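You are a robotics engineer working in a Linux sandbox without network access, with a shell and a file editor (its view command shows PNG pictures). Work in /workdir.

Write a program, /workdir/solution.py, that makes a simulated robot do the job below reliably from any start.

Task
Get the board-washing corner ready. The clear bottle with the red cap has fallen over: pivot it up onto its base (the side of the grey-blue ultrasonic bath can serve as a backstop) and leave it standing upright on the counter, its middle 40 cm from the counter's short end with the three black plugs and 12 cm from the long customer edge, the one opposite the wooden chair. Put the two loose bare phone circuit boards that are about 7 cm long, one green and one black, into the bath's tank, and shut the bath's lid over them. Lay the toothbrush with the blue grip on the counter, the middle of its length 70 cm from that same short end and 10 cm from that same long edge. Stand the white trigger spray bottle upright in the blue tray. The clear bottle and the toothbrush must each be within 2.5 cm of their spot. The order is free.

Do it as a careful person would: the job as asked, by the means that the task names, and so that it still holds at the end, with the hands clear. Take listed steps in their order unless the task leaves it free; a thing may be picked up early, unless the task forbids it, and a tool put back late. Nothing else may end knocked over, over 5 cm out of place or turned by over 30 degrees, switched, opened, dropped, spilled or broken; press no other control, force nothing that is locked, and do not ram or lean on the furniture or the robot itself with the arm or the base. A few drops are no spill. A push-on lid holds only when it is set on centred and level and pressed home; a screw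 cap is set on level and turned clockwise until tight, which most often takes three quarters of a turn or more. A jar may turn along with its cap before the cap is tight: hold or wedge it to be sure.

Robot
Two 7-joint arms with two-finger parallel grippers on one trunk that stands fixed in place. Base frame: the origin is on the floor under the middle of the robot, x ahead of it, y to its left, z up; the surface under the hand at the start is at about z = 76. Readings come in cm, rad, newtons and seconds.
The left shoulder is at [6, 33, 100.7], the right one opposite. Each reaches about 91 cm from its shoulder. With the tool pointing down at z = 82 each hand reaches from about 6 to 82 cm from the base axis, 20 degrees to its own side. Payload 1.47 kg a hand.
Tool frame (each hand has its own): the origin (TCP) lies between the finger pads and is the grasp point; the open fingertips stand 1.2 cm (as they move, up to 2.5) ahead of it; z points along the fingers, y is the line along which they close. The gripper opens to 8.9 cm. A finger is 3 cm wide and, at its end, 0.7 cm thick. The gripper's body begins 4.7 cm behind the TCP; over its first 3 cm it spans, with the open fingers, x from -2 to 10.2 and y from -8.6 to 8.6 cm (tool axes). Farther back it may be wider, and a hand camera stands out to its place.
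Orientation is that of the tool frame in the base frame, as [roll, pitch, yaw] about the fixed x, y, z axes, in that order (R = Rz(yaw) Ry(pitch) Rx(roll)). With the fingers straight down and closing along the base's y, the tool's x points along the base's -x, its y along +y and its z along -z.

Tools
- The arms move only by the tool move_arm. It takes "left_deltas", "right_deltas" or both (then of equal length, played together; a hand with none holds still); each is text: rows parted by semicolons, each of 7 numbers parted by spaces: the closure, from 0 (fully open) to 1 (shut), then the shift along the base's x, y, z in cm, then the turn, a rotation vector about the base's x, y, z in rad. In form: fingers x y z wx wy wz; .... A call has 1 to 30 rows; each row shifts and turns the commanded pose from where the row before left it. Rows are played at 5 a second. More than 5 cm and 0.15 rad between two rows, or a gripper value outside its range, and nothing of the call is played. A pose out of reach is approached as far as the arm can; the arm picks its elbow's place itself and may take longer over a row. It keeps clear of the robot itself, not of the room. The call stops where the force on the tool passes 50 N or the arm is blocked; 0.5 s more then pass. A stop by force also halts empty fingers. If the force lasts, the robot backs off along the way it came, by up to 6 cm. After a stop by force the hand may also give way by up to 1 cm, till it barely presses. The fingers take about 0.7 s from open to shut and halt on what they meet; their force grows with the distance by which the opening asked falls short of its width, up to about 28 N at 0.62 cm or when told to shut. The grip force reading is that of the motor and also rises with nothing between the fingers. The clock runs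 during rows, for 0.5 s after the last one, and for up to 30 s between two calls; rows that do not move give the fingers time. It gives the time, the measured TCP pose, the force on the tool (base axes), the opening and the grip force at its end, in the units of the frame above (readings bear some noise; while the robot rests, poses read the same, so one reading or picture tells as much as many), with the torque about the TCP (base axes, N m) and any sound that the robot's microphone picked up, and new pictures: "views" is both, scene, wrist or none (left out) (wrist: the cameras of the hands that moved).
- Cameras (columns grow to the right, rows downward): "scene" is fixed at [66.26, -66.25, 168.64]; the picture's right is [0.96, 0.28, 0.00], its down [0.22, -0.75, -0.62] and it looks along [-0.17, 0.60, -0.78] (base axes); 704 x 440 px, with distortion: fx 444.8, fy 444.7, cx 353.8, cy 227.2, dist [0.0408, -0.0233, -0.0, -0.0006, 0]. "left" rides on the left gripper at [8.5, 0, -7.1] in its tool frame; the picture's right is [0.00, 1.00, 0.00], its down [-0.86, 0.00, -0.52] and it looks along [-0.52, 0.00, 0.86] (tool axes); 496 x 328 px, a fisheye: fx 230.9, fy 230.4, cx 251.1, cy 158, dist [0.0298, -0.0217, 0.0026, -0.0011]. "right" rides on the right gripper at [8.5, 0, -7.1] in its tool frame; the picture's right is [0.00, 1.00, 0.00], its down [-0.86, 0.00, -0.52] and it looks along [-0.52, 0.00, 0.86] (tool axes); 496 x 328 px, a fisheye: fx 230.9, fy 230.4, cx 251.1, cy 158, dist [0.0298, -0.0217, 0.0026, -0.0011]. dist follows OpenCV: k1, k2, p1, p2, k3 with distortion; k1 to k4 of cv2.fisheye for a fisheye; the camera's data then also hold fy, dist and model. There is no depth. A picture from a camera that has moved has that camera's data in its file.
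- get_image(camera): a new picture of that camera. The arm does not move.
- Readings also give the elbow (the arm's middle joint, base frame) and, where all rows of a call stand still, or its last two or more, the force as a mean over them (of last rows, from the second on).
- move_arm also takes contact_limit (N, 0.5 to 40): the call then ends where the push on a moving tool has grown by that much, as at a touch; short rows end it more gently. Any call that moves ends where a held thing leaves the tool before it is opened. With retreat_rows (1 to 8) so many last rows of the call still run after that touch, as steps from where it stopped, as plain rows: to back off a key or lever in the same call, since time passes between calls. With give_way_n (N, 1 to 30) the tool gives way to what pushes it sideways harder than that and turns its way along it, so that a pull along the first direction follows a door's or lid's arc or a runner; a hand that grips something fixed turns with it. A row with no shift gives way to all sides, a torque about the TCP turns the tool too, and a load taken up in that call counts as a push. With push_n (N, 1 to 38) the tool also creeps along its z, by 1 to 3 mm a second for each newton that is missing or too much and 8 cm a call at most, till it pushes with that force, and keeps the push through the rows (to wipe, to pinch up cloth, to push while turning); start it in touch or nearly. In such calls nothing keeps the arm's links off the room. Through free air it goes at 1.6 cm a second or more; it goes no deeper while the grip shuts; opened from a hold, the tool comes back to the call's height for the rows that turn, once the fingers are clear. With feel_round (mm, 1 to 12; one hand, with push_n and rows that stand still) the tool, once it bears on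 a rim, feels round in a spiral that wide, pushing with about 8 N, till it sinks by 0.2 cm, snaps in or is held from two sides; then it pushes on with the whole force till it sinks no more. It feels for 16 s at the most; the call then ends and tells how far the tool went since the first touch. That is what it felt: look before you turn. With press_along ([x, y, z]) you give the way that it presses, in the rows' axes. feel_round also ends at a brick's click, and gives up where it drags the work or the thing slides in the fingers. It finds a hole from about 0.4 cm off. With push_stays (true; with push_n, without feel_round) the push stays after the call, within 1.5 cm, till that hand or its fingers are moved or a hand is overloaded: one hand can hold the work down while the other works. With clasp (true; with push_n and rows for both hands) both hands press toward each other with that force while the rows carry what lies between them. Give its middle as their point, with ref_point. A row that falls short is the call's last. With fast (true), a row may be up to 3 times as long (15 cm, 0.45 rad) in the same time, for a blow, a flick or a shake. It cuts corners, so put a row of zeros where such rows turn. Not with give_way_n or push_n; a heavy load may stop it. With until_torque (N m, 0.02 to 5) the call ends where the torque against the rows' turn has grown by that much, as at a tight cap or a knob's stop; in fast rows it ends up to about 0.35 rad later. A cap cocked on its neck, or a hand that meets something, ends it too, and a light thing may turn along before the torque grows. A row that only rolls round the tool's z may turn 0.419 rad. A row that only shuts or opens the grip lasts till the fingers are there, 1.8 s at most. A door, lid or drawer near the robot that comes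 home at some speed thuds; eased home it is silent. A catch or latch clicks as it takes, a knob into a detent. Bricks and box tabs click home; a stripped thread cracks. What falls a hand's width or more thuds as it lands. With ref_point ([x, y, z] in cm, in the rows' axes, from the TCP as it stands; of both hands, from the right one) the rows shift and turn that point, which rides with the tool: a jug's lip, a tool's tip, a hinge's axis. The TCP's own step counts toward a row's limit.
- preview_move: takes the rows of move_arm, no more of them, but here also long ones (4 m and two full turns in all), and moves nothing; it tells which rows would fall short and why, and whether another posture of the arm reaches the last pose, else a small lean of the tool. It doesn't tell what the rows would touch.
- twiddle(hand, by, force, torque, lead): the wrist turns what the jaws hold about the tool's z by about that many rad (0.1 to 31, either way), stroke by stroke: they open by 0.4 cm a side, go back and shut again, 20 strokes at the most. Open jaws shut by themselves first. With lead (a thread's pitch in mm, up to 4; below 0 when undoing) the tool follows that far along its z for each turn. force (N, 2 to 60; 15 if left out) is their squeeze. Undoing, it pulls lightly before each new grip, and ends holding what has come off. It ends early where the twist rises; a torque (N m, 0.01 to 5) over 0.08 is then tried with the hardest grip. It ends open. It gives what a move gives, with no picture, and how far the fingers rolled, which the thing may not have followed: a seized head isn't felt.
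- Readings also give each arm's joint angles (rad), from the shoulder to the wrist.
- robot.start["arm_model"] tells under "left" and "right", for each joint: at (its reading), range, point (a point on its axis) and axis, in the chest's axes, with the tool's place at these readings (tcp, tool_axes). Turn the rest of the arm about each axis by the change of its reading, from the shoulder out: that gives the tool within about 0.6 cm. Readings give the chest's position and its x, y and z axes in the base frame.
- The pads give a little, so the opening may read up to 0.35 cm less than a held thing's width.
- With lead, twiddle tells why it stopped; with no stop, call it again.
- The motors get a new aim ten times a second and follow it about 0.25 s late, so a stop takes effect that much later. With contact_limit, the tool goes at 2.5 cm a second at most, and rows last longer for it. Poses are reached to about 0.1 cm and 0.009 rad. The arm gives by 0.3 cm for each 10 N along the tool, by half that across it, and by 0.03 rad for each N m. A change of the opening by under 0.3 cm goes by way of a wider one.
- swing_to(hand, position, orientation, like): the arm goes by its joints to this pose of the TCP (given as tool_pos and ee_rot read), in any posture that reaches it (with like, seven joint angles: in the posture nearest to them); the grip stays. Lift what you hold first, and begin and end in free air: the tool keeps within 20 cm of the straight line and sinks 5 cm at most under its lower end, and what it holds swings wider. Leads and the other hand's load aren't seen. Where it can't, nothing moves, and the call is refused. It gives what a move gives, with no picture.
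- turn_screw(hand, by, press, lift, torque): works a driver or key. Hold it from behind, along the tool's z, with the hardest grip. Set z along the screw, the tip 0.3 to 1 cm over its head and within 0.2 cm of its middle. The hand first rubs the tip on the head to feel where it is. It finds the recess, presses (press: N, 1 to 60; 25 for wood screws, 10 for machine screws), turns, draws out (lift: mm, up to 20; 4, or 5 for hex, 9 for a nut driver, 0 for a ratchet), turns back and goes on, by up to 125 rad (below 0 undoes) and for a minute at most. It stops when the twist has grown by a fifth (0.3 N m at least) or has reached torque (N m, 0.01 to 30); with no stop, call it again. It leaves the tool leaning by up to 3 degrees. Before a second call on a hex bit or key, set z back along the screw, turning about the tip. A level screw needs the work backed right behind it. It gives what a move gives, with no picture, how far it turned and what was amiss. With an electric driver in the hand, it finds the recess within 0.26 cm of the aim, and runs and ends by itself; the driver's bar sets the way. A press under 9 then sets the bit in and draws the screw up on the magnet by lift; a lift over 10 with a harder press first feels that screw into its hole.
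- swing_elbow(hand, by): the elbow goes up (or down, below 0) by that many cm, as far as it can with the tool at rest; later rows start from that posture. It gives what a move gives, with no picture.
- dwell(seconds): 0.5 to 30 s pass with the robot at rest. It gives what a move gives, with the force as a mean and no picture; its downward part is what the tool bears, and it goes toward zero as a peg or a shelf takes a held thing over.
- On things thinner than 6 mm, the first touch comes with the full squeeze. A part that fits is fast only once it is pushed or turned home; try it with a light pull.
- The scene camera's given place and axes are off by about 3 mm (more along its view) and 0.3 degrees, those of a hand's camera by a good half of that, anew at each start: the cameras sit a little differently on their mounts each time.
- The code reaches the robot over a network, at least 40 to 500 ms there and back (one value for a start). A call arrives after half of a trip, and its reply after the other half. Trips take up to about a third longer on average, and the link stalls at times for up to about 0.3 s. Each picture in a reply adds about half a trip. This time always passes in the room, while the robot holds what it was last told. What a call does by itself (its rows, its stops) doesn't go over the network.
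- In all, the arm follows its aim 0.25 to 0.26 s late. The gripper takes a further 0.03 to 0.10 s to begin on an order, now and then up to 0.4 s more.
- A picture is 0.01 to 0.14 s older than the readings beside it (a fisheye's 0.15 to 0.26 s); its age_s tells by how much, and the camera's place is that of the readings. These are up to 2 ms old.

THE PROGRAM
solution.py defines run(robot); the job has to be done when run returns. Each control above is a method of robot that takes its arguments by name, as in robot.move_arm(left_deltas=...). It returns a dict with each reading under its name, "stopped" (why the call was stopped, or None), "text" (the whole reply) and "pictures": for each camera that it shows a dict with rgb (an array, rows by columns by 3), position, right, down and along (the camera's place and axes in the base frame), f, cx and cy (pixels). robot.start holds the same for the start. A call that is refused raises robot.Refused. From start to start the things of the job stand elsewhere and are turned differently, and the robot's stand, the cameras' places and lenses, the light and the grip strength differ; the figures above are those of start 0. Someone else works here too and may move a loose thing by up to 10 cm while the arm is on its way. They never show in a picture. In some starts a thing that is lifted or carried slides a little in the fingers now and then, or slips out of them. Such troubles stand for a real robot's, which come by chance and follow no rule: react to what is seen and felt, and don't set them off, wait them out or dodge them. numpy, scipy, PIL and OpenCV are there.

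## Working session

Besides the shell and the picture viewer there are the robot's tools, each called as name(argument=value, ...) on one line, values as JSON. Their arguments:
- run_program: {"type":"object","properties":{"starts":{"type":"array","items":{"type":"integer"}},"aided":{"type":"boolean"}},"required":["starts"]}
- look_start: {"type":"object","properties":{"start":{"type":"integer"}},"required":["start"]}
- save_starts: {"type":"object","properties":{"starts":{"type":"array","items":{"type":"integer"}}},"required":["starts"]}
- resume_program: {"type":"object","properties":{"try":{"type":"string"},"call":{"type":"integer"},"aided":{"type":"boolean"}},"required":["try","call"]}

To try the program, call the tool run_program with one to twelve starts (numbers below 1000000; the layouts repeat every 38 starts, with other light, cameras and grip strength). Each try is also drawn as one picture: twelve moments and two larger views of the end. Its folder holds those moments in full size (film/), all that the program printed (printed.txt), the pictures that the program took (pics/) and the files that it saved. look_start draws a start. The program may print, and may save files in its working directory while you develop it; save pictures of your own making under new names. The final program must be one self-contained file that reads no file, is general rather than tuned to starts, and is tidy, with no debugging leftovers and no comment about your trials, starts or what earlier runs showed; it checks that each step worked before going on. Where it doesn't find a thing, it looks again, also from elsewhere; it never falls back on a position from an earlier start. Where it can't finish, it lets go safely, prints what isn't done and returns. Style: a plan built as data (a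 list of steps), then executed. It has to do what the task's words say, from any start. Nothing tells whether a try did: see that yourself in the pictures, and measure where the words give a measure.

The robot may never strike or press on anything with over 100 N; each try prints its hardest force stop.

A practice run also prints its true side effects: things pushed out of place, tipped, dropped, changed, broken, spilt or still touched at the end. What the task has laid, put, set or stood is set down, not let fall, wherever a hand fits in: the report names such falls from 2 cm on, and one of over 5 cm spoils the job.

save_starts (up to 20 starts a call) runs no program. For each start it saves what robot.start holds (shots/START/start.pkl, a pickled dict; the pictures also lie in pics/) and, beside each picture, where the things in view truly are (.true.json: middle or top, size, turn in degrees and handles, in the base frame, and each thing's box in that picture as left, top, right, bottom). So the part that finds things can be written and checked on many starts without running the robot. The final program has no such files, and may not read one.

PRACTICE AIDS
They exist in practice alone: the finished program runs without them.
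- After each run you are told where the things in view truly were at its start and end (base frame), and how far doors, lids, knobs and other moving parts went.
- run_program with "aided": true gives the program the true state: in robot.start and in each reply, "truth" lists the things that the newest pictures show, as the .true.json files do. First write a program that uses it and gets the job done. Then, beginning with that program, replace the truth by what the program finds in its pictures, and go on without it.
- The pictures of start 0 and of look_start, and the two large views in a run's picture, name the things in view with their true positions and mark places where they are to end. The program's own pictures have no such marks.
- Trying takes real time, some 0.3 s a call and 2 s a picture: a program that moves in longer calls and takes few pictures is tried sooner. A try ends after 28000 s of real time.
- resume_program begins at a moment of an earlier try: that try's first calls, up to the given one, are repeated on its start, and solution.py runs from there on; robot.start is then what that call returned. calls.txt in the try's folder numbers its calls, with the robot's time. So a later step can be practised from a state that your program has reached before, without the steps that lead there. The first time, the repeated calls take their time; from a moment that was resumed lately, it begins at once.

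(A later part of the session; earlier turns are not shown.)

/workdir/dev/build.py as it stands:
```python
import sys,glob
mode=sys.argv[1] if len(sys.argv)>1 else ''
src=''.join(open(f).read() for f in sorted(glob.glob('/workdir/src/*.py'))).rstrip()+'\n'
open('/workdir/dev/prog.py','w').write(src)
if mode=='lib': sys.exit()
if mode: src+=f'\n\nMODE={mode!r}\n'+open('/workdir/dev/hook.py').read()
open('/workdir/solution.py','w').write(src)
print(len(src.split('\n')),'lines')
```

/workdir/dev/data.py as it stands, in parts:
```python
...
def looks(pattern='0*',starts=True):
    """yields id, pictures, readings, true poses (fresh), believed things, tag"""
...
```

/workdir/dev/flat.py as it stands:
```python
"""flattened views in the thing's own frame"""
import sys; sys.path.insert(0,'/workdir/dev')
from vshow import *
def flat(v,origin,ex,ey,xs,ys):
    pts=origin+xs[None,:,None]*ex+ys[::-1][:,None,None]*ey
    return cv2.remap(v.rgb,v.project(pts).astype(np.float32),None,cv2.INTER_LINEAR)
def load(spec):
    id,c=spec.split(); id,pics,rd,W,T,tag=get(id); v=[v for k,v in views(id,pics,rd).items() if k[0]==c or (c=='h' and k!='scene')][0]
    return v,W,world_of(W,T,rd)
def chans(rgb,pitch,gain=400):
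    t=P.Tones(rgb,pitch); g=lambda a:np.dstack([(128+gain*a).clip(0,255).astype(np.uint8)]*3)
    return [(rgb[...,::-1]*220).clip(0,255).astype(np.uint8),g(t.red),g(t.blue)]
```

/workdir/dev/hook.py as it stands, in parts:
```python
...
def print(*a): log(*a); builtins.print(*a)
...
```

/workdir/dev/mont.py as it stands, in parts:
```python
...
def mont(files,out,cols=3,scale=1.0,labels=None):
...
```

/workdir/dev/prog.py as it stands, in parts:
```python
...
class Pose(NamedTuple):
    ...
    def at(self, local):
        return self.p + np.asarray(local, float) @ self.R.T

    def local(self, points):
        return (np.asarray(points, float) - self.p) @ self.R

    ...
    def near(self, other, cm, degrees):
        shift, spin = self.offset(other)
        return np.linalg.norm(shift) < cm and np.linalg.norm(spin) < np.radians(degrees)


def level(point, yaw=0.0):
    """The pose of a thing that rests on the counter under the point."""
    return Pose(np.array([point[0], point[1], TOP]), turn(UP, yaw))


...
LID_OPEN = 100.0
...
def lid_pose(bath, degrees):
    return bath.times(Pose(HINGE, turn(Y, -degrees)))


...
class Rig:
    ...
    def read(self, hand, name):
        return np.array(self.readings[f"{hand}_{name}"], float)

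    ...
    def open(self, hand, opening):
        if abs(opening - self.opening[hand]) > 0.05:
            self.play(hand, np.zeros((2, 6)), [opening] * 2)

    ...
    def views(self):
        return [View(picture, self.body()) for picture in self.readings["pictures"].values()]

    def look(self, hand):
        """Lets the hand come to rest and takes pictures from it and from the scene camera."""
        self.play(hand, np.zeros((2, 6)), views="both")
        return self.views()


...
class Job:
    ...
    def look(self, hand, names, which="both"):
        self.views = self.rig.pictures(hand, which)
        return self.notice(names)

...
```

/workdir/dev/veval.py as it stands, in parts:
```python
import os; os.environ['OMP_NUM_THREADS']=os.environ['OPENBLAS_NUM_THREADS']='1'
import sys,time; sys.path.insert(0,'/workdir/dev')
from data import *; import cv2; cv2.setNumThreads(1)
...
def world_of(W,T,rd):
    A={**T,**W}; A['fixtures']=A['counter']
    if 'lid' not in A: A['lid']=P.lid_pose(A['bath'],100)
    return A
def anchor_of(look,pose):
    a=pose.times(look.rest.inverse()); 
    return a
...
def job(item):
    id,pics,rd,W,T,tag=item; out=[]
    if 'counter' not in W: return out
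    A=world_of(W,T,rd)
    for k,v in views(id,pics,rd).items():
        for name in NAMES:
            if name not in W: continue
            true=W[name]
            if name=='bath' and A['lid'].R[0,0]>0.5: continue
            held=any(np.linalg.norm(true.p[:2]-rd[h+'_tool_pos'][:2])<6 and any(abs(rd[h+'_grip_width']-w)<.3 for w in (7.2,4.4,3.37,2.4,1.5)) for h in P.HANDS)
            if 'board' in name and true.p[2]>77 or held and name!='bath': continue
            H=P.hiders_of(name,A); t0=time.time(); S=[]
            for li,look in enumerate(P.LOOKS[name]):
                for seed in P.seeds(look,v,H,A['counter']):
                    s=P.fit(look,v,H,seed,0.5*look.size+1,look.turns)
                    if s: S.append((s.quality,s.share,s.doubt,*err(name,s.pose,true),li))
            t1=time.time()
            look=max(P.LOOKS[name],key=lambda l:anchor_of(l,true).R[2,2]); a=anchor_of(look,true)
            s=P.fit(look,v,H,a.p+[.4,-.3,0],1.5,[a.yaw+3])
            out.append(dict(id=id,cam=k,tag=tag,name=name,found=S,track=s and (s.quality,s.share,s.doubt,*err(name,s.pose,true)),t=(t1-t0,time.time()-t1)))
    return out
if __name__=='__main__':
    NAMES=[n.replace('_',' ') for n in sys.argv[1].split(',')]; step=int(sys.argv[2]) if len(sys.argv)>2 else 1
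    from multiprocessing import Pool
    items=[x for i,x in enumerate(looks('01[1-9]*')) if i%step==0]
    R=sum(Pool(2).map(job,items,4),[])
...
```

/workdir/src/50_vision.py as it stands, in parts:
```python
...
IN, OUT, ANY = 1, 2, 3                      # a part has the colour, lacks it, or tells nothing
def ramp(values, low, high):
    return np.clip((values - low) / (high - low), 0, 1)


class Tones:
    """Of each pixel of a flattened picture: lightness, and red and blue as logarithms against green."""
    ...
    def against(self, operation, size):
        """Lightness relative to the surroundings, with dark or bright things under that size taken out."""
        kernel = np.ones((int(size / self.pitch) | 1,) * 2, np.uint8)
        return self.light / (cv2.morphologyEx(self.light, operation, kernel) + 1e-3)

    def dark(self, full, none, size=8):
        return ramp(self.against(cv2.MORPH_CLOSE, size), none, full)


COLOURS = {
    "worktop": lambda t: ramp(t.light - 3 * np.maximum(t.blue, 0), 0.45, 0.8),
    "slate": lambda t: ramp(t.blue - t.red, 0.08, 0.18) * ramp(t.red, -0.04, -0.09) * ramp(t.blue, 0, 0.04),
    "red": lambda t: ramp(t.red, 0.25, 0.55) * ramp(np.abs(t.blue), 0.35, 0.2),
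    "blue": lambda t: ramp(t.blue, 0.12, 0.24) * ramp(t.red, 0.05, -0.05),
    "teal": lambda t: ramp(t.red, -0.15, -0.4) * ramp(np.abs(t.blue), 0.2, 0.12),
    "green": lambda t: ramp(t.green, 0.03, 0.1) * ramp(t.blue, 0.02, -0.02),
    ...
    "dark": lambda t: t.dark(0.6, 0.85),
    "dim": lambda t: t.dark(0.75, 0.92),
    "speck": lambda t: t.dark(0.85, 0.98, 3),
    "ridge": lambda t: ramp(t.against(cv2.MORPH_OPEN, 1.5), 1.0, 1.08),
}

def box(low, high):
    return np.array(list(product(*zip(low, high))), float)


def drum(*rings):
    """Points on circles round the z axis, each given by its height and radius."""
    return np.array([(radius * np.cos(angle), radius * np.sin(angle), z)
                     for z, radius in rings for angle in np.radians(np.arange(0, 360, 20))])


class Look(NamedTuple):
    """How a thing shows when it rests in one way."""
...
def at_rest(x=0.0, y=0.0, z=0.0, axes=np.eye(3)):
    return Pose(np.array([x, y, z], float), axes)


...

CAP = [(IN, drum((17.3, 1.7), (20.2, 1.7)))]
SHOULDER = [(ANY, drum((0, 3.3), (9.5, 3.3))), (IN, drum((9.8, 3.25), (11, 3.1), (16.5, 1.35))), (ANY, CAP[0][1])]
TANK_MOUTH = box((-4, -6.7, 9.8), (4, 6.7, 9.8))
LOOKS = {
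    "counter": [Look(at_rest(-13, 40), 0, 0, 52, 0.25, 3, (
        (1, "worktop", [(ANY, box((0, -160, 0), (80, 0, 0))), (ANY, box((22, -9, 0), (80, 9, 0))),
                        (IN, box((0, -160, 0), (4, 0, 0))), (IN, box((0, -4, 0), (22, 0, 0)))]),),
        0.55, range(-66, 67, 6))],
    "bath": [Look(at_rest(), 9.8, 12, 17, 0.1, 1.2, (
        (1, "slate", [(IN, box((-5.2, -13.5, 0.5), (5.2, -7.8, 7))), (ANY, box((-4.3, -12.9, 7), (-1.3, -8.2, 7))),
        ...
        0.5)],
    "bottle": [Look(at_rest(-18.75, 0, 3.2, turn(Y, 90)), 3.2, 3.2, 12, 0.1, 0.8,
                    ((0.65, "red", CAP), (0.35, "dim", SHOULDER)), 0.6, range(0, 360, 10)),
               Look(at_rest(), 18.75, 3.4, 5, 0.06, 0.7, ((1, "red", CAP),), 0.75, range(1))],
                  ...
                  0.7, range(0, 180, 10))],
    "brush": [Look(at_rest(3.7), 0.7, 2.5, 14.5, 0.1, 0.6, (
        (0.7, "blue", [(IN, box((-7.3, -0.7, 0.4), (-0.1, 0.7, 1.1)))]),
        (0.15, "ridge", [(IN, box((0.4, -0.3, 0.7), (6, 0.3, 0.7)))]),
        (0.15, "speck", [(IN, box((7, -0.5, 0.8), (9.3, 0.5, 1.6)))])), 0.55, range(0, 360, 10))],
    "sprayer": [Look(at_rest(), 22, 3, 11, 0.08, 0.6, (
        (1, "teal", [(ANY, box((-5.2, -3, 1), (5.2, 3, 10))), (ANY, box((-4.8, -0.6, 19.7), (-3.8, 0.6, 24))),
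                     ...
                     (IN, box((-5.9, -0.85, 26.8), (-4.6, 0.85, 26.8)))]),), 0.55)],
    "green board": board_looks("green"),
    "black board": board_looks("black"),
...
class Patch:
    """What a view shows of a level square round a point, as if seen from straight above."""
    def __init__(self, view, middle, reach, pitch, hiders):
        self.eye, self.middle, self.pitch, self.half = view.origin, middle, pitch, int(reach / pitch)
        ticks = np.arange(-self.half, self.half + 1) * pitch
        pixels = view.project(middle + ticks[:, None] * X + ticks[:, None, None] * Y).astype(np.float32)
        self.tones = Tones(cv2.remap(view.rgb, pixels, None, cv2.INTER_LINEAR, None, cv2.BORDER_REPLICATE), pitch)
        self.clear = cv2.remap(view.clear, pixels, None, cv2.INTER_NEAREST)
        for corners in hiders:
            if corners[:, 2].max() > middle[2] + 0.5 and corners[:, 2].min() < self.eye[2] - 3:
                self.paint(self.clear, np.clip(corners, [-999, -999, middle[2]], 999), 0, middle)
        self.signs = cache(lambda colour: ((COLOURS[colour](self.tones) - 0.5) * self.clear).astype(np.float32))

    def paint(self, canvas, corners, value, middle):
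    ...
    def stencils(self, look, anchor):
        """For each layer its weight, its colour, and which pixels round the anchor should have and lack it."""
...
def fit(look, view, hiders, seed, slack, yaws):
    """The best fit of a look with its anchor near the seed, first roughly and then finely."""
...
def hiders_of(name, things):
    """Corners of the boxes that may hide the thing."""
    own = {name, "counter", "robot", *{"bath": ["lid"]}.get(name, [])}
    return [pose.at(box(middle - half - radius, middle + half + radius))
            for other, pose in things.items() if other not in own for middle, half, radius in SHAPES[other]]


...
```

View /workdir/v/a.png

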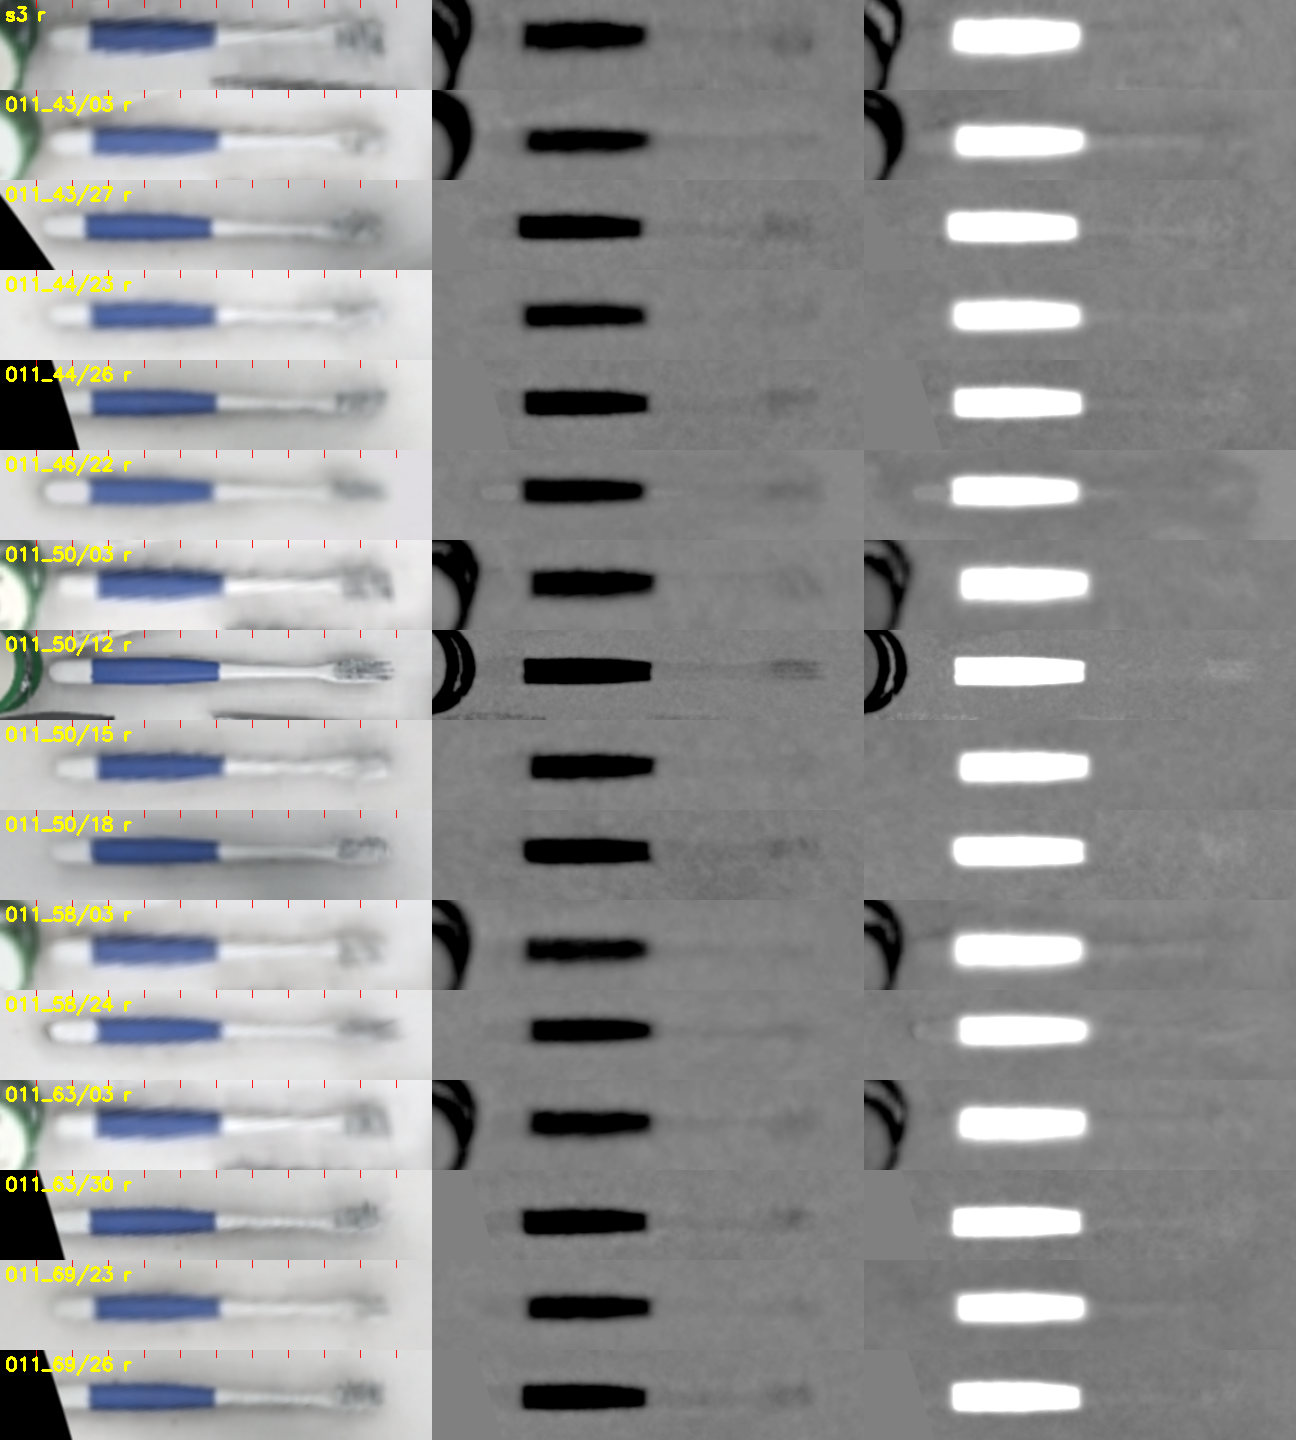

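```bash
cd /workdir && export OMP_NUM_THREADS=1 && python3 - <<'E'
import re
s=open('src/50_vision.py').read()
s=s.replace('''    "dim": lambda t: t.dark(0.75, 0.92),
    "speck": lambda t: t.dark(0.85, 0.98, 3),
    "ridge": lambda t: ramp(t.against(cv2.MORPH_OPEN, 1.5), 1.0, 1.08),
''','''    "glass": lambda t: ramp(t.red, -0.015, -0.05) * ramp(t.red, -0.16, -0.11) * ramp(t.blue, 0.09, 0.05),
    "speck": lambda t: t.dark(0.85, 1.0, 3) * t.pale(),
    "ridge": lambda t: ramp(t.against(cv2.MORPH_OPEN, 1.5), 1.0, 1.1) * t.pale(),
''')
s=s.replace('''        return ramp(self.against(cv2.MORPH_CLOSE, size), none, full)
''','''        return ramp(self.against(cv2.MORPH_CLOSE, size), none, full)

    def pale(self):
        """Where nothing dark or coloured is near."""
        kernel = np.ones((int(1.0 / self.pitch) | 1,) * 2, np.uint8)
        return cv2.erode(ramp(np.hypot(self.red, self.blue), 0.16, 0.08) * ramp(self.light, 0.35, 0.5), kernel)
''')
s=s.replace('''CAP = [(IN, drum((17.3, 1.7), (20.2, 1.7)))]
SHOULDER = [(ANY, drum((0, 3.3), (9.5, 3.3))), (IN, drum((9.8, 3.25), (11, 3.1), (16.5, 1.35))), (ANY, CAP[0][1])]''',
'''CAP = [(IN, drum((17.5, 1.7), (20.2, 1.7)))]
SHOULDER = [(ANY, drum((0, 3.3), (10.6, 3.3))), (IN, drum((10.6, 3.3), (11.7, 3.2), (16.6, 1.4))), (ANY, CAP[0][1])]''')
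s=s.replace('(0.35, "dim", SHOULDER)','(0.35, "glass", SHOULDER)')
s=s.replace('''Look(at_rest(3.7), 0.7, 2.5, 14.5, 0.1, 0.6, (
        (0.7, "blue", [(IN, box((-7.3, -0.7, 0.4), (-0.1, 0.7, 1.1)))]),
        (0.15, "ridge", [(IN, box((0.4, -0.3, 0.7), (6, 0.3, 0.7)))]),
        (0.15, "speck", [(IN, box((7, -0.5, 0.8), (9.3, 0.5, 1.6)))]))''','''Look(at_rest(3.5), 0.7, 2.5, 14.5, 0.1, 0.6, (
        (0.7, "blue", [(IN, box((-7.1, -0.7, 0.4), (0.1, 0.7, 1.1)))]),
        (0.15, "ridge", [(ANY, box((0, -0.3, 0.7), (8, 0.3, 0.7))), (IN, box((2.8, -0.25, 0.7), (6.2, 0.25, 0.7)))]),
        (0.15, "speck", [(IN, box((6.8, -0.5, 0.8), (9.3, 0.5, 1.6)))]))''')
open('src/50_vision.py','w').write(s)
E
python3 dev/build.py lib
cat > dev/flip.py <<'E'
"""per-layer scores for the true pose and for a flipped one"""
import sys; sys.path.insert(0,'/workdir/dev')
from veval import *
def layers(look,v,H,s):
    a=anchor_of(look,s.pose); p=P.Patch(v,P.level(a.p).p+look.height*P.UP,look.reach,look.pitch,H)
    return np.array([float((p.signs(c)*(i-r)).sum()) for w,c,i,r in p.stencils(look,P.level(a.p,a.yaw))])
def job(item):
    id,pics,rd,W,T,tag=item; out=[]
    if 'counter' not in W or NAME not in W: return out
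    A=world_of(W,T,rd); true=W[NAME]
    if any(np.linalg.norm(true.p[:2]-rd[h+'_tool_pos'][:2])<6 and any(abs(rd[h+'_grip_width']-w)<.3 for w in (7.2,4.4,3.37,2.4,1.5)) for h in P.HANDS): return out
    for k,v in views(id,pics,rd).items():
        H=P.hiders_of(NAME,A); look=max(P.LOOKS[NAME],key=lambda l:anchor_of(l,true).R[2,2]); a=anchor_of(look,true)
        s=P.fit(look,v,H,a.p,1,[a.yaw])
        if not s or s.share<.6 or s.doubt>2: continue
        f=P.fit(look,v,H,a.p,1,[a.yaw+180])
        if f: out.append((id+' '+k[0],s.doubt,s.share,s.quality*s.share-f.quality*f.share,layers(look,v,H,s),layers(look,v,H,f)))
    return out
if __name__=='__main__':
    NAME=sys.argv[1].replace('_',' '); from multiprocessing import Pool
    R=sum(Pool(2).map(job,[x for i,x in enumerate(looks('01[1-9]*')) if i%int(sys.argv[2])==0],4),[])
    np.set_printoptions(precision=2,suppress=True,linewidth=200)
    for lo,hi in ((0,.6),(.6,.9),(.9,1.3),(1.3,2)):
        r=sorted([x for x in R if lo<x[1]<=hi],key=lambda x:x[3])
        if not r: continue
        print(lo,hi,len(r),'margin',np.percentile([x[3] for x in r],[0,5,50])*100,'true',np.median([x[4] for x in r],0),'flip',np.median([x[5] for x in r],0))
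        for x in r[:3]: print('    ',x[0],'%.2f %.2f %.3f'%x[1:4],x[4],x[5])
E
time python3 dev/flip.py brush 1
```

```text
0 0.6 2 margin [12.5  12.69 14.45] true [0.85 0.73 0.28] flip [ 0.85  0.07 -0.  ]
     011_50/12 r 0.44 1.00 0.125 [0.86 0.7  0.22] [0.85 0.08 0.01]
     011_63/23 r 0.44 1.00 0.164 [0.85 0.77 0.34] [ 0.85  0.06 -0.02]
0.6 0.9 40 margin [ 8.    9.14 14.69] true [0.73 0.65 0.38] flip [0.74 0.   0.  ]
     011_67/22 r 0.80 1.00 0.080 [0.83 0.68 0.  ] [ 0.83 -0.03  0.17]
     011_50/15 r 0.80 1.00 0.084 [0.81 0.64 0.06] [ 0.81 -0.01  0.15]
     011_41/26 r 0.67 1.00 0.092 [0.73 0.25 0.38] [0.74 0.   0.  ]
0.9 1.3 114 margin [ 0.84  5.61 10.54] true [0.69 0.57 0.31] flip [0.69 0.08 0.1 ]
     011_73/21 r 0.93 0.69 0.008 [0.77 0.05 0.  ] [ 0.77 -0.   -0.  ]
     011_73/20 r 0.94 0.92 0.026 [ 0.69  0.27 -0.  ] [ 0.7  -0.    0.09]
     011_69/04 r 1.16 1.00 0.041 [ 0.54 -0.04  0.59] [ 0.55  0.29 -0.03]
1.3 2 298 margin [-0.23  5.28 14.25] true [0.76 0.73 0.37] flip [ 0.76  0.07 -0.02]
     s11 l 1.90 0.70 -0.002 [0.62 0.   0.22] [ 0.66 -0.01  0.06]
     s17 l 1.98 0.76 0.002 [0.52 0.05 0.  ] [ 0.52  0.04 -0.  ]
     011_73/30 l 1.73 0.71 0.004 [0.64 0.02 0.  ] [ 0.63  0.01 -0.01]
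real	0m54.773s
user	1m45.347s
sys	0m1.475s
```

```bash
cd /workdir && export OMP_NUM_THREADS=1 && cat > /tmp/a.py <<'E'
import sys,pickle; sys.path.insert(0,'/workdir/dev')
from flat import *
r=pickle.load(open('/tmp/ve_sprayer.pkl','rb'))
specs=[f"{x['id']} {x['cam'][0]}" for x in r if x['track'] and x['track'][1]>.5 and x['track'][2]<1.2]
print(len(specs))
ims=[];L=[]
for spec in specs[::max(1,len(specs)//20)][:20]:
    v,W,A=load(spec); b=W['sprayer']
    im=flat(v,b.p+25*P.UP,b.R[:,0],b.R[:,1],np.arange(-9,9,.05),np.arange(-7,7,.05))
    c=chans(im,.05,800)[0].copy()
    def pr(pts):
        pts=b.at(pts); s=pts-v.origin; f=b.local(v.origin+s*((P.TOP+25-v.origin[2])/s[:,2:])); return np.c_[(f[:,0]+9)/.05,(7-f[:,1])/.05].astype(np.int32)
    for role,corners in P.LOOKS['sprayer'][0].layers[0][2][1:-1]:
        cv2.polylines(c,[cv2.convexHull(pr(corners))],True,{1:(0,200,0),2:(0,0,255),3:(255,0,255)}[role],1)
    ims.append(c); L.append(spec+' %s'%np.round(b.local(v.origin)))
mont(ims,'/workdir/v/a.png',4,1,L)
E
python3 /tmp/a.py && echo ok
```

```text
20
ok
```

View /workdir/v/a.png

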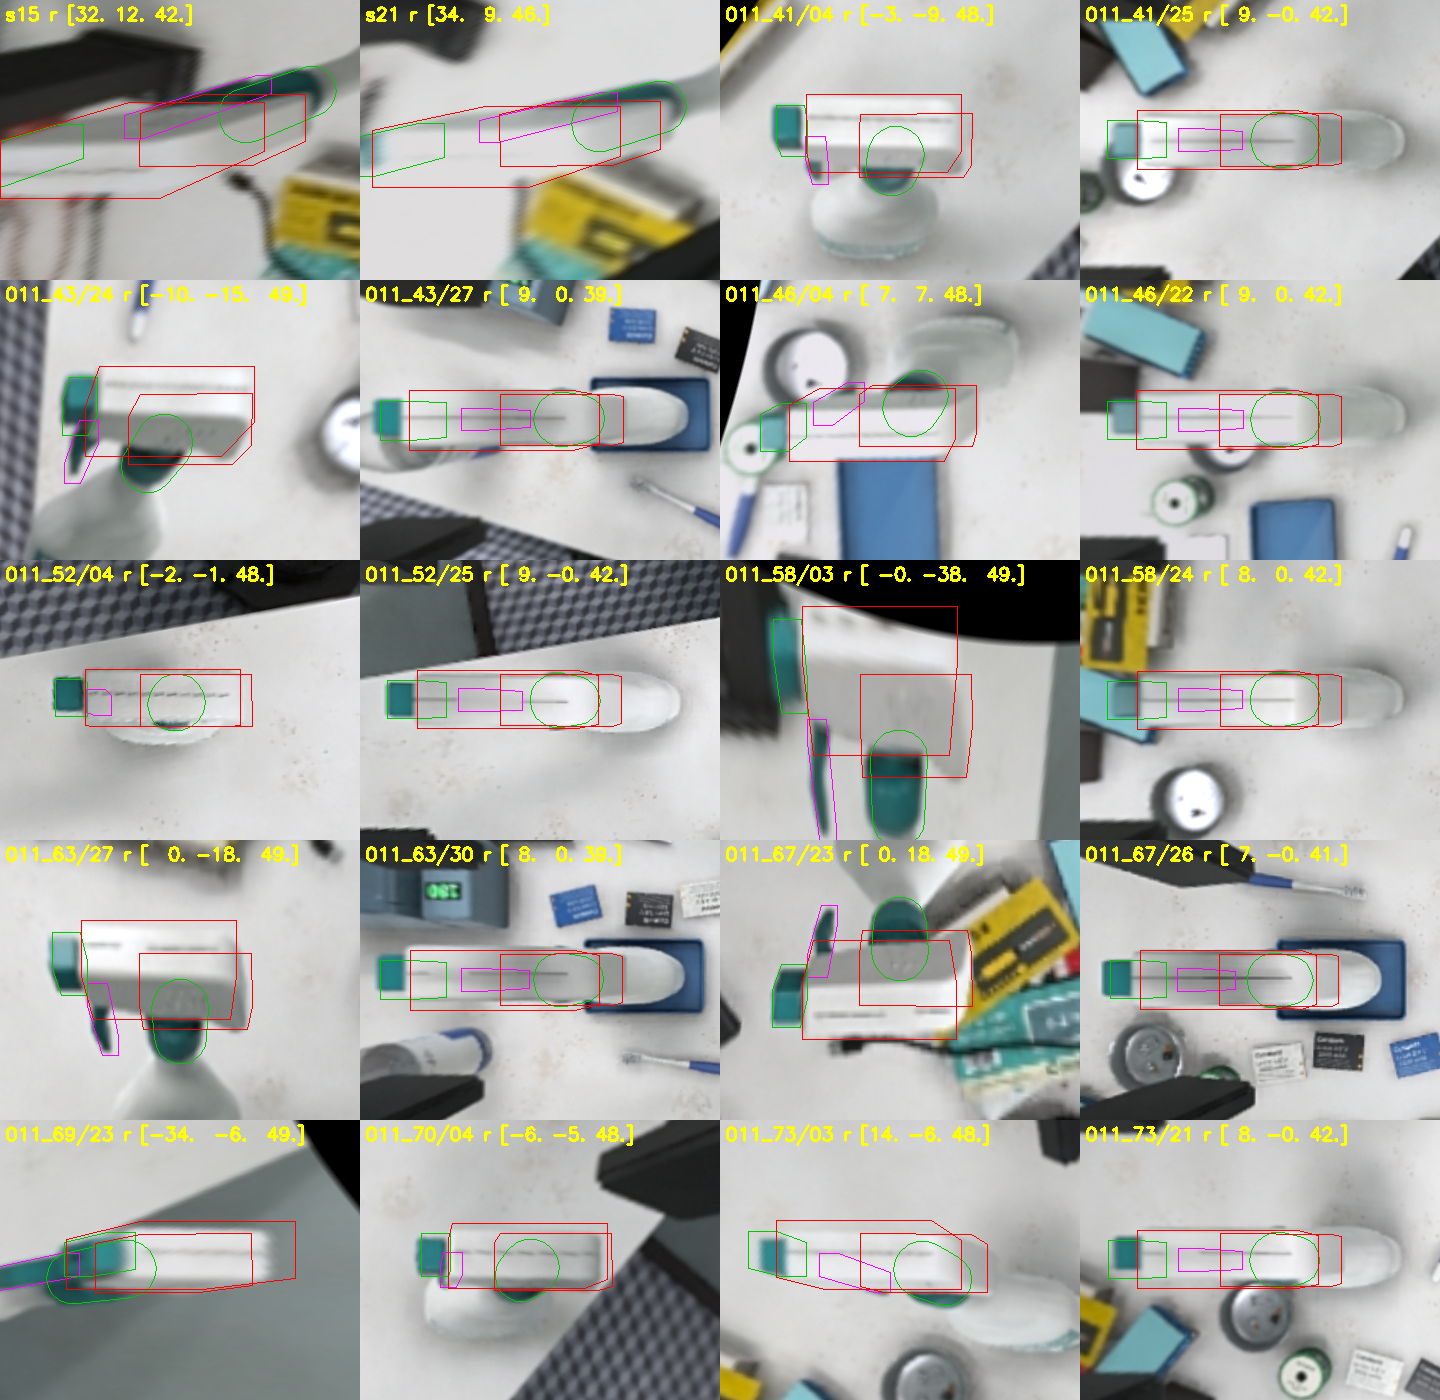

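```bash
cd /workdir && export OMP_NUM_THREADS=1 && python3 - <<'E'
s=open('src/50_vision.py').read()
a=s.index('    "sprayer": [Look('); b=s.index('    "green board": board_looks')
s=s[:a]+'''    "sprayer": [Look(at_rest(), 22, 3, 11, 0.08, 0.6, tuple(sprayer_layers()), 0.55)],
'''+s[b:]
s=s.replace('''CAP = [(IN''','''def sprayer_layers():
    """Collar, trigger and nozzle each count for themselves; the white head hides parts of them."""
    collar, trigger = drum((20.5, 1.5), (23.2, 1.5)), box((-4.2, -0.5, 20), (-3.7, 0.5, 24))
    nozzle, nozzle_top = (box((-5.8, -0.85, z), (-4.5, 0.85, 26.8)) for z in (25.1, 26.8))
    head = [(OUT, box((-4.4, -1.3, 24), (2.6, 1.3, 26.9))), (OUT, box((-2, -1.3, 23.2), (3.5, 1.3, 25)))]
    body = (ANY, box((-5.2, -3, 1), (5.2, 3, 10)))
    yield 0.4, "teal", [body, (ANY, trigger), (IN, collar), *head]
    yield 0.2, "teal", [body, (ANY, collar), (IN, trigger), (ANY, nozzle), *head]
    yield 0.4, "teal", [(ANY, trigger), (IN, nozzle), *head, (IN, nozzle_top)]


CAP = [(IN''')
s=s.replace('ramp(t.red, -0.15, -0.4) * ramp(np.abs(t.blue), 0.2, 0.12)','ramp(t.red, -0.1, -0.32) * ramp(np.abs(t.blue), 0.2, 0.12)')
open('src/50_vision.py','w').write(s)
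E
python3 dev/build.py lib; cat > /tmp/a.py <<'E'
import sys,pickle; sys.path.insert(0,'/workdir/dev')
from flat import *
r=pickle.load(open('/tmp/ve_bath.pkl','rb'))
specs=[f"{x['id']} {x['cam'][0]}" for x in r if x['track'] and x['track'][1]>.5 and x['track'][2]<1.2]
print(len(specs))
ims=[];L=[]
for spec in specs[::max(1,len(specs)//15)][:15]:
    v,W,A=load(spec); b=W['bath']
    im=flat(v,b.p+9.8*P.UP,b.R[:,0],b.R[:,1],np.arange(-14,12,.1),np.arange(-17,11,.1))
    c=chans(im,.1,800); d=c[0].copy()
    def pr(pts):
        pts=b.at(pts); s=pts-v.origin; f=b.local(v.origin+s*((P.TOP+9.8-v.origin[2])/s[:,2:])); return np.c_[(f[:,0]+14)/.1,(11-f[:,1])/.1].astype(np.int32)
    for role,corners in P.LOOKS['bath'][0].layers[0][2]:
        cv2.polylines(d,[cv2.convexHull(pr(corners))],True,{1:(0,200,0),2:(0,0,255),3:(255,0,255)}[role],1)
    m=np.dstack([(P.COLOURS['slate'](P.Tones(im,.1))*255).astype(np.uint8)]*3)
    ims.append(np.hstack([d,m])); L.append(spec+' %s'%np.round(b.local(v.origin)))
mont(ims,'/workdir/v/a.png',3,1,L)
E
python3 /tmp/a.py && echo ok
```

```text
34
ok
```

View /workdir/v/a.png

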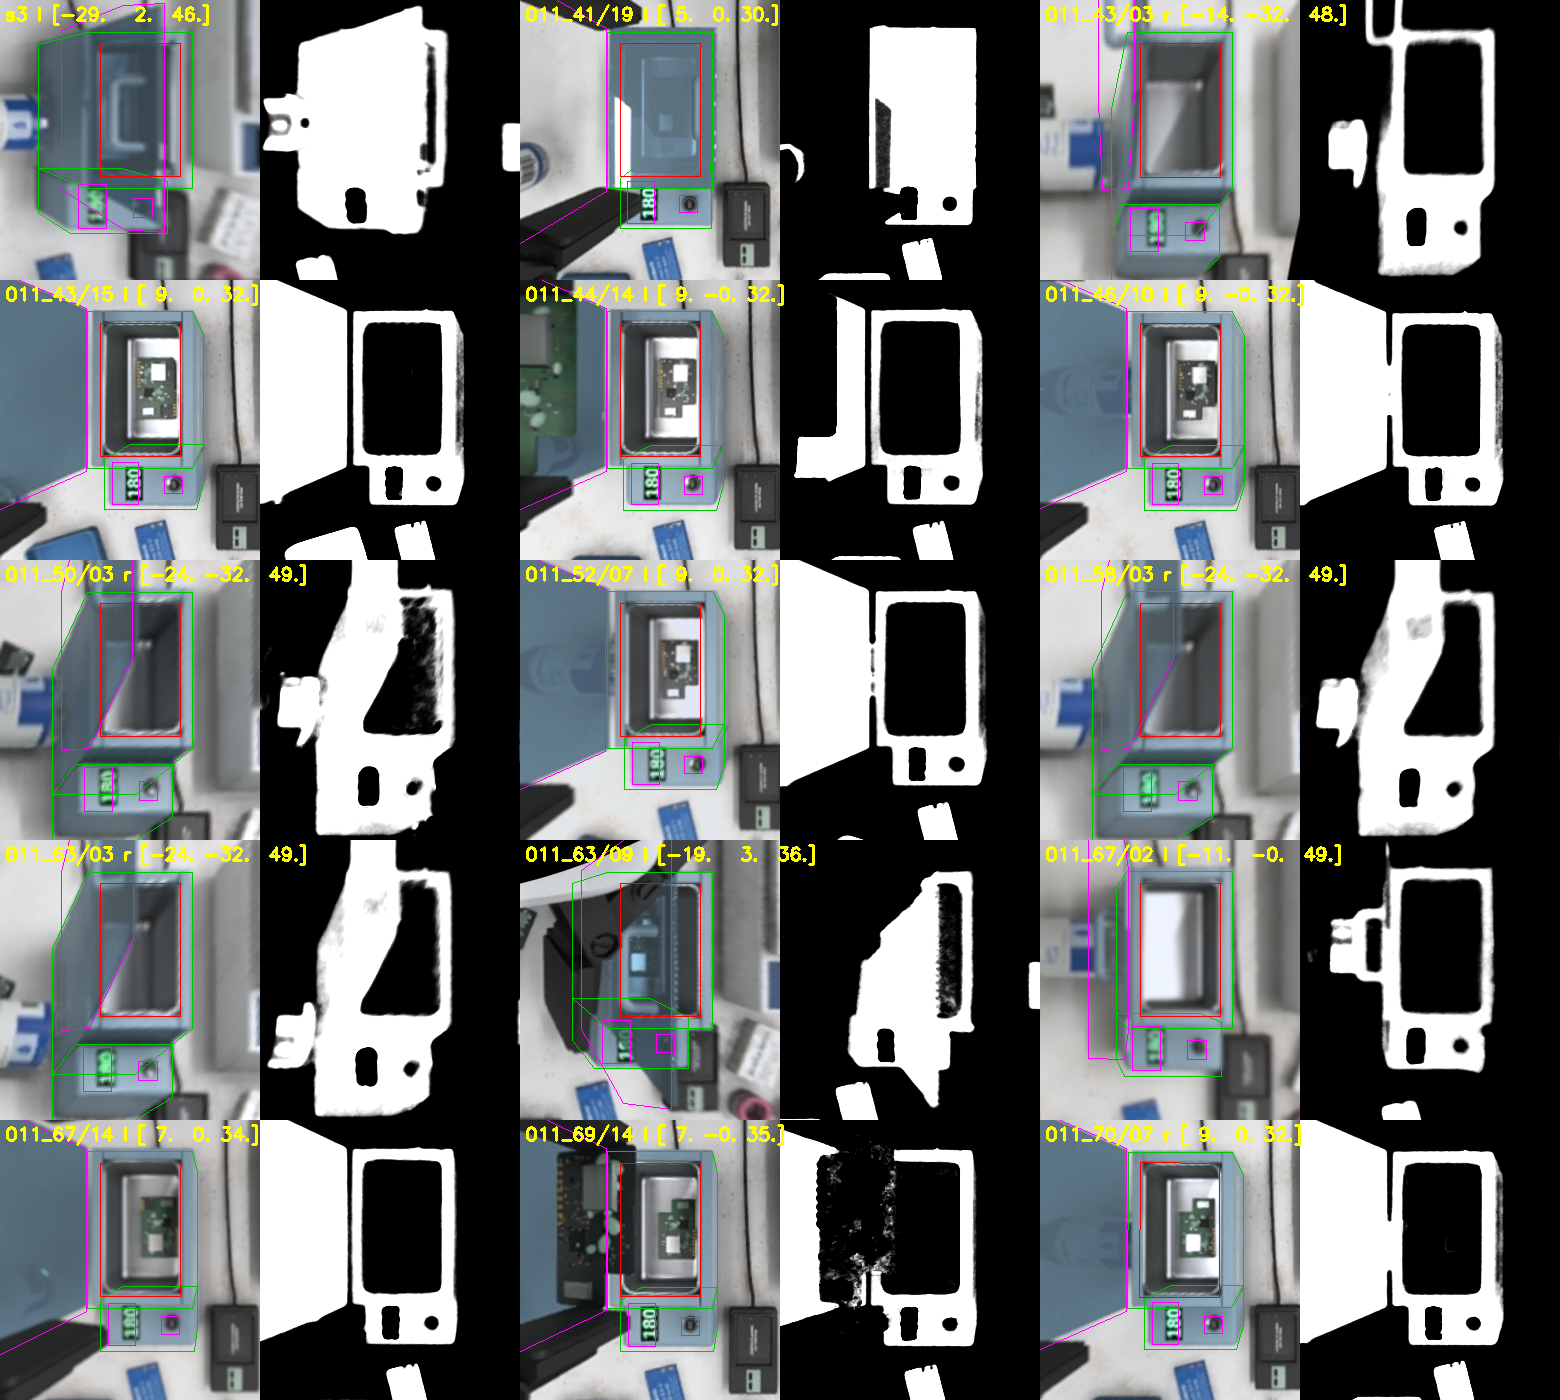

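```bash
cd /workdir && export OMP_NUM_THREADS=1 && python3 - <<'E'
s=open('src/50_vision.py').read()
a=s.index('    "bath": [Look('); b=s.index('    "bottle": [Look(')
s=s[:a]+'''    "bath": [Look(at_rest(), 9.8, 12, 17, 0.1, 1.0, tuple(bath_layers()), 0.65)],
'''+s[b:]
s=s.replace('''TANK_MOUTH = box((-4, -6.7, 9.8), (4, 6.7, 9.8))
''','')
s=s.replace('''def sprayer_layers():''','''def bath_layers():
    """The housing, the tank's mouth, and the display and key; the open lid may hide some of each."""
    body, desk = box((-5.2, -7.8, 0.5), (5.2, 7.8, 9.8)), box((-5.1, -13.3, 0.5), (5.1, -7.8, 7))
    mouth = box((-3.85, -6.5, 9.8), (3.85, 6.5, 9.8))
    display, key = box((-3.5, -12.4, 7), (-1.7, -8.9, 7)), box((1.9, -11.4, 7), (3.3, -10, 7))
    lid = (ANY, lid_pose(at_rest(), LID_OPEN).at(box((0, -8, 0), (10.6, 8, 1))))
    yield 0.35, "slate", [(IN, desk), (ANY, display), (ANY, key), (IN, body), (ANY, mouth), lid]
    yield 0.4, "not slate", [(IN, mouth), lid]
    yield 0.25, "not slate", [(IN, display), (IN, key), (OUT, body)]


def sprayer_layers():''')
s=s.replace('''    "red": lambda''','''    "not slate": lambda t: 1 - COLOURS["slate"](t),
    "red": lambda''')
open('src/50_vision.py','w').write(s)
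E
python3 dev/build.py lib; time python3 dev/veval.py bath,sprayer,bottle,black_board 3
```

```text
== bath 212 time [0.6  0.08]
 doubt 0-0.6 n=17 q(2,10,50) [0.36 0.38 0.79] err(50,90,100) [0.32 0.47 0.61] yaw [1.33 1.89 1.89] bias [0.3 0.1]
 doubt 0.6-1.1 n=12 q(2,10,50) [0.57 0.59 0.8 ] err(50,90,100) [0.31 0.42 0.51] yaw [0.78 1.89 1.89] bias [0.1 0.2]
 doubt 1.1-2 n=62 q(2,10,50) [0.46 0.73 0.81] err(50,90,100) [0.38 0.45 1.36] yaw [1.33 1.89 5.22] bias [-0.05  0.1 ]
 doubt 2-3 n=38 q(2,10,50) [0.38 0.72 0.8 ] err(50,90,100) [0.41 0.86 1.02] yaw [0.78 2.61 3.  ] bias [-0.1   0.09]
 false: 0.62 0.77 1.5 2.4 14 s27 l; 0.58 0.84 1.3 2.6 14 s9 l; 0.53 1.0 2.1 0.6 -180 011_43/18 s; 0.53 1.0 2.1 0.6 -180 011_43/12 s; 0.53 0.98 2.1 0.6 -180 011_43/15 s; 0.51 0.71 3.0 3.6 33 011_52/04 r; 0.48 0.62 1.3 21.8 11 011_69/14 l; 0.47 0.65 1.3 21.7 12 011_63/06 l;
 missed by search: 24 [('s18', 's', np.float64(1.5)), ('s30', 's', np.float64(1.9)), ('011_63/06', 'l', np.float64(0.6)), ('011_63/09', 's', np.float64(1.8)), ('011_63/12', 's', np.float64(1.8)), ('011_63/15', 's', np.float64(1.8)), ('011_63/21', 's', np.float64(1.8)), ('011_67/02', 's', np.float64(1.8))]
 lowest: 0.36 0.89 0.5 011_46/16 l; 0.37 0.91 0.5 011_52/19 l; 0.38 0.87 0.5 011_41/19 l; 0.41 0.89 0.5 011_58/18 l; 0.43 0.86 0.5 011_73/30 l; 0.44 0.85 0.5 011_70/16 r;
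== sprayer 256 time [0.4  0.05]
 doubt 0-0.6 n=3 q(2,10,50) [0.56 0.58 0.72] err(50,90,100) [0.56 0.76 0.81] yaw [0.78 4.78 5.78] bias [-0.36  0.43]
 doubt 0.6-1.1 n=9 q(2,10,50) [0.55 0.59 0.7 ] err(50,90,100) [0.52 0.68 0.76] yaw [2.44 4.89 8.  ] bias [-0.24  0.13]
 doubt 1.1-2 n=71 q(2,10,50) [0.53 0.63 0.69] err(50,90,100) [0.58 0.78 2.78] yaw [2.56 3.67 4.67] bias [-0.17  0.17]
 doubt 2-3 n=22 q(2,10,50) [0.51 0.57 0.59] err(50,90,100) [0.57 0.66 1.16] yaw [0.33 3.1  5.22] bias [-0.42 -0.  ]
 false: 0.64 0.67 2.2 1.5 -114 s0 r; 0.64 0.67 2.2 1.5 -114 s0 r; 0.62 0.6 2.8 49.5 156 s27 l; 0.62 0.6 2.5 38.4 71 011_43/00 l; 0.59 0.65 2.5 31.0 -127 011_67/02 l; 0.57 0.8 1.7 37.7 83 s12 l; 0.57 0.6 2.6 46.9 -122 011_70/13 r; 0.56 0.76 1.0 11.1 -37 011_73/03 r;
 missed by search: 9 [('011_41/25', 'r', np.float64(0.7)), ('011_52/04', 'r', np.float64(0.6)), ('011_63/30', 'r', np.float64(0.6)), ('011_67/02', 's', np.float64(1.9)), ('011_67/11', 's', np.float64(1.9)), ('011_67/17', 's', np.float64(1.9)), ('011_67/20', 's', np.float64(1.9)), ('011_70/04', 'r', np.float64(0.6))]
 lowest: 0.55 0.77 0.5 011_43/27 r; 0.55 1.0 1.0 011_69/23 r; 0.6 1.0 0.7 011_63/27 r; 0.67 1.0 0.7 011_43/24 r; 0.68 1.0 0.7 011_67/23 r; 0.7 0.61 0.7 011_41/25 r;
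== bottle 220 time [0.26 0.02]
 doubt 0-0.6 n=18 q(2,10,50) [0.8  0.83 0.9 ] err(50,90,100) [0.27 0.41 0.58] yaw [0.   0.01 0.78] bias [0.22 0.  ]
 doubt 0.6-1.1 n=48 q(2,10,50) [0.65 0.71 0.78] err(50,90,100) [0.32 0.51 0.83] yaw [0.74 1.81 7.81] bias [0.13 0.  ]
 doubt 1.1-2 n=41 q(2,10,50) [0.5  0.58 0.88] err(50,90,100) [0.37 0.7  1.  ] yaw [0.   1.07 1.81] bias [-0.07 -0.06]
 doubt 2-3 n=44 q(2,10,50) [0.53 0.57 0.88] err(50,90,100) [0.56 1.01 1.2 ] yaw [0.   1.81 7.44] bias [-0.16  0.18]
 false: 0.69 0.84 2.7 9.0 0 011_67/11 s; 0.69 0.84 2.7 9.0 0 011_67/11 s; 0.69 0.84 2.7 9.0 0 011_67/11 s; 0.69 0.84 2.7 9.0 0 011_67/11 s; 0.63 1.0 0.8 0.5 104 s24 l; 0.63 1.0 0.8 0.4 103 s24 l; 0.48 1.0 1.6 0.4 -36 011_44/05 s; 0.48 1.0 1.6 0.4 -36 011_44/05 s;
 missed by search: 0 []
 lowest: 0.6 1.0 0.8 s24 l; 0.65 1.0 0.7 011_69/05 l; 0.68 1.0 0.8 011_67/02 l; 0.68 1.0 1.0 011_43/00 r; 0.7 0.61 0.8 011_58/06 l; 0.71 1.0 0.8 s12 l;
== black board 121 time [0.58 0.03]
 doubt 0-0.6 n=4 q(2,10,50) [0.79 0.79 0.84] err(50,90,100) [0.35 0.44 0.46] yaw [0.33 1.5  2.  ] bias [-0.13 -0.03]
 doubt 0.6-1.1 n=20 q(2,10,50) [0.64 0.69 0.84] err(50,90,100) [0.29 0.44 0.78] yaw [0.89 2.67 9.67] bias [0.1  0.04]
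 doubt 1.1-2 n=31 q(2,10,50) [0.53 0.67 0.87] err(50,90,100) [0.4  0.78 1.09] yaw [0.33 3.   3.67] bias [ 0.05 -0.05]
 doubt 2-3 n=19 q(2,10,50) [0.27 0.28 0.84] err(50,90,100) [0.45 2.08 2.08] yaw [0.89 1.44 1.89] bias [ 0.21 -0.24]
 false: 0.67 0.84 1.0 40.7 -132 011_50/09 l; 0.66 1.0 1.0 34.5 3 011_69/02 l; 0.66 1.0 0.5 40.0 42 011_50/12 r; 0.66 1.0 0.5 40.0 42 011_50/12 r; 0.65 1.0 1.1 53.2 170 011_70/07 r; 0.65 1.0 1.0 45.2 170 011_46/07 l; 0.64 1.0 2.4 47.3 170 011_63/15 s; 0.64 1.0 2.4 37.6 170 011_63/09 s;
 missed by search: 3 [('s12', 's', np.float64(1.5)), ('s15', 'l', np.float64(1.2)), ('011_50/15', 'r', np.float64(1.2))]
 lowest: 0.5 0.83 1.1 s27 l; 0.54 0.83 1.1 011_50/00 l; 0.58 1.0 1.2 011_50/15 r; 0.64 0.66 0.9 011_63/09 l; 0.66 0.82 0.8 011_50/09 l; 0.7 1.0 0.7 011_63/12 l;
real	3m19.985s
user	6m33.069s
sys	0m0.812s
```

```bash
cd /workdir && export OMP_NUM_THREADS=1 && python3 - <<'E'
s=open('src/50_vision.py').read()
s=s.replace('''        self.signs = cache(lambda colour: ((COLOURS[colour](self.tones) - 0.5) * self.clear).astype(np.float32))
''','''        self.signs = cache(self.sign)

    def sign(self, colour):
        """Up to 0.5 where a pixel has the colour, down to -0.5 where it lacks it, and 0 where it is hidden."""
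        signs = ((COLOURS[colour](self.tones) - 0.5) * self.clear).astype(np.float32)
        return cv2.GaussianBlur(signs, (0, 0), 0.14 / self.pitch)
''')
s=s.replace('Look(at_rest(), 9.8, 12, 17,','Look(at_rest(), 9.8, 16, 17,')
open('src/50_vision.py','w').write(s)
E
python3 dev/build.py lib; python3 dev/vshow.py black_board search "011_50/09 l,011_69/02 l,011_50/12 r,011_70/07 r,011_46/07 l,011_63/15 s" 1 && cp v/a.png v/b.png && python3 dev/vshow.py black_board track "s27 l,011_50/00 l,011_63/09 l,011_63/12 l,011_41/01 l,011_46/01 l" 1 && python3 -c "
import cv2,numpy as np
cv2.imwrite('/workdir/v/a.png',cv2.resize(np.hstack([cv2.imread('/workdir/v/b.png'),cv2.imread('/workdir/v/a.png')]),None,fx=.85,fy=.85))" && echo ok
```

```text
ok
```

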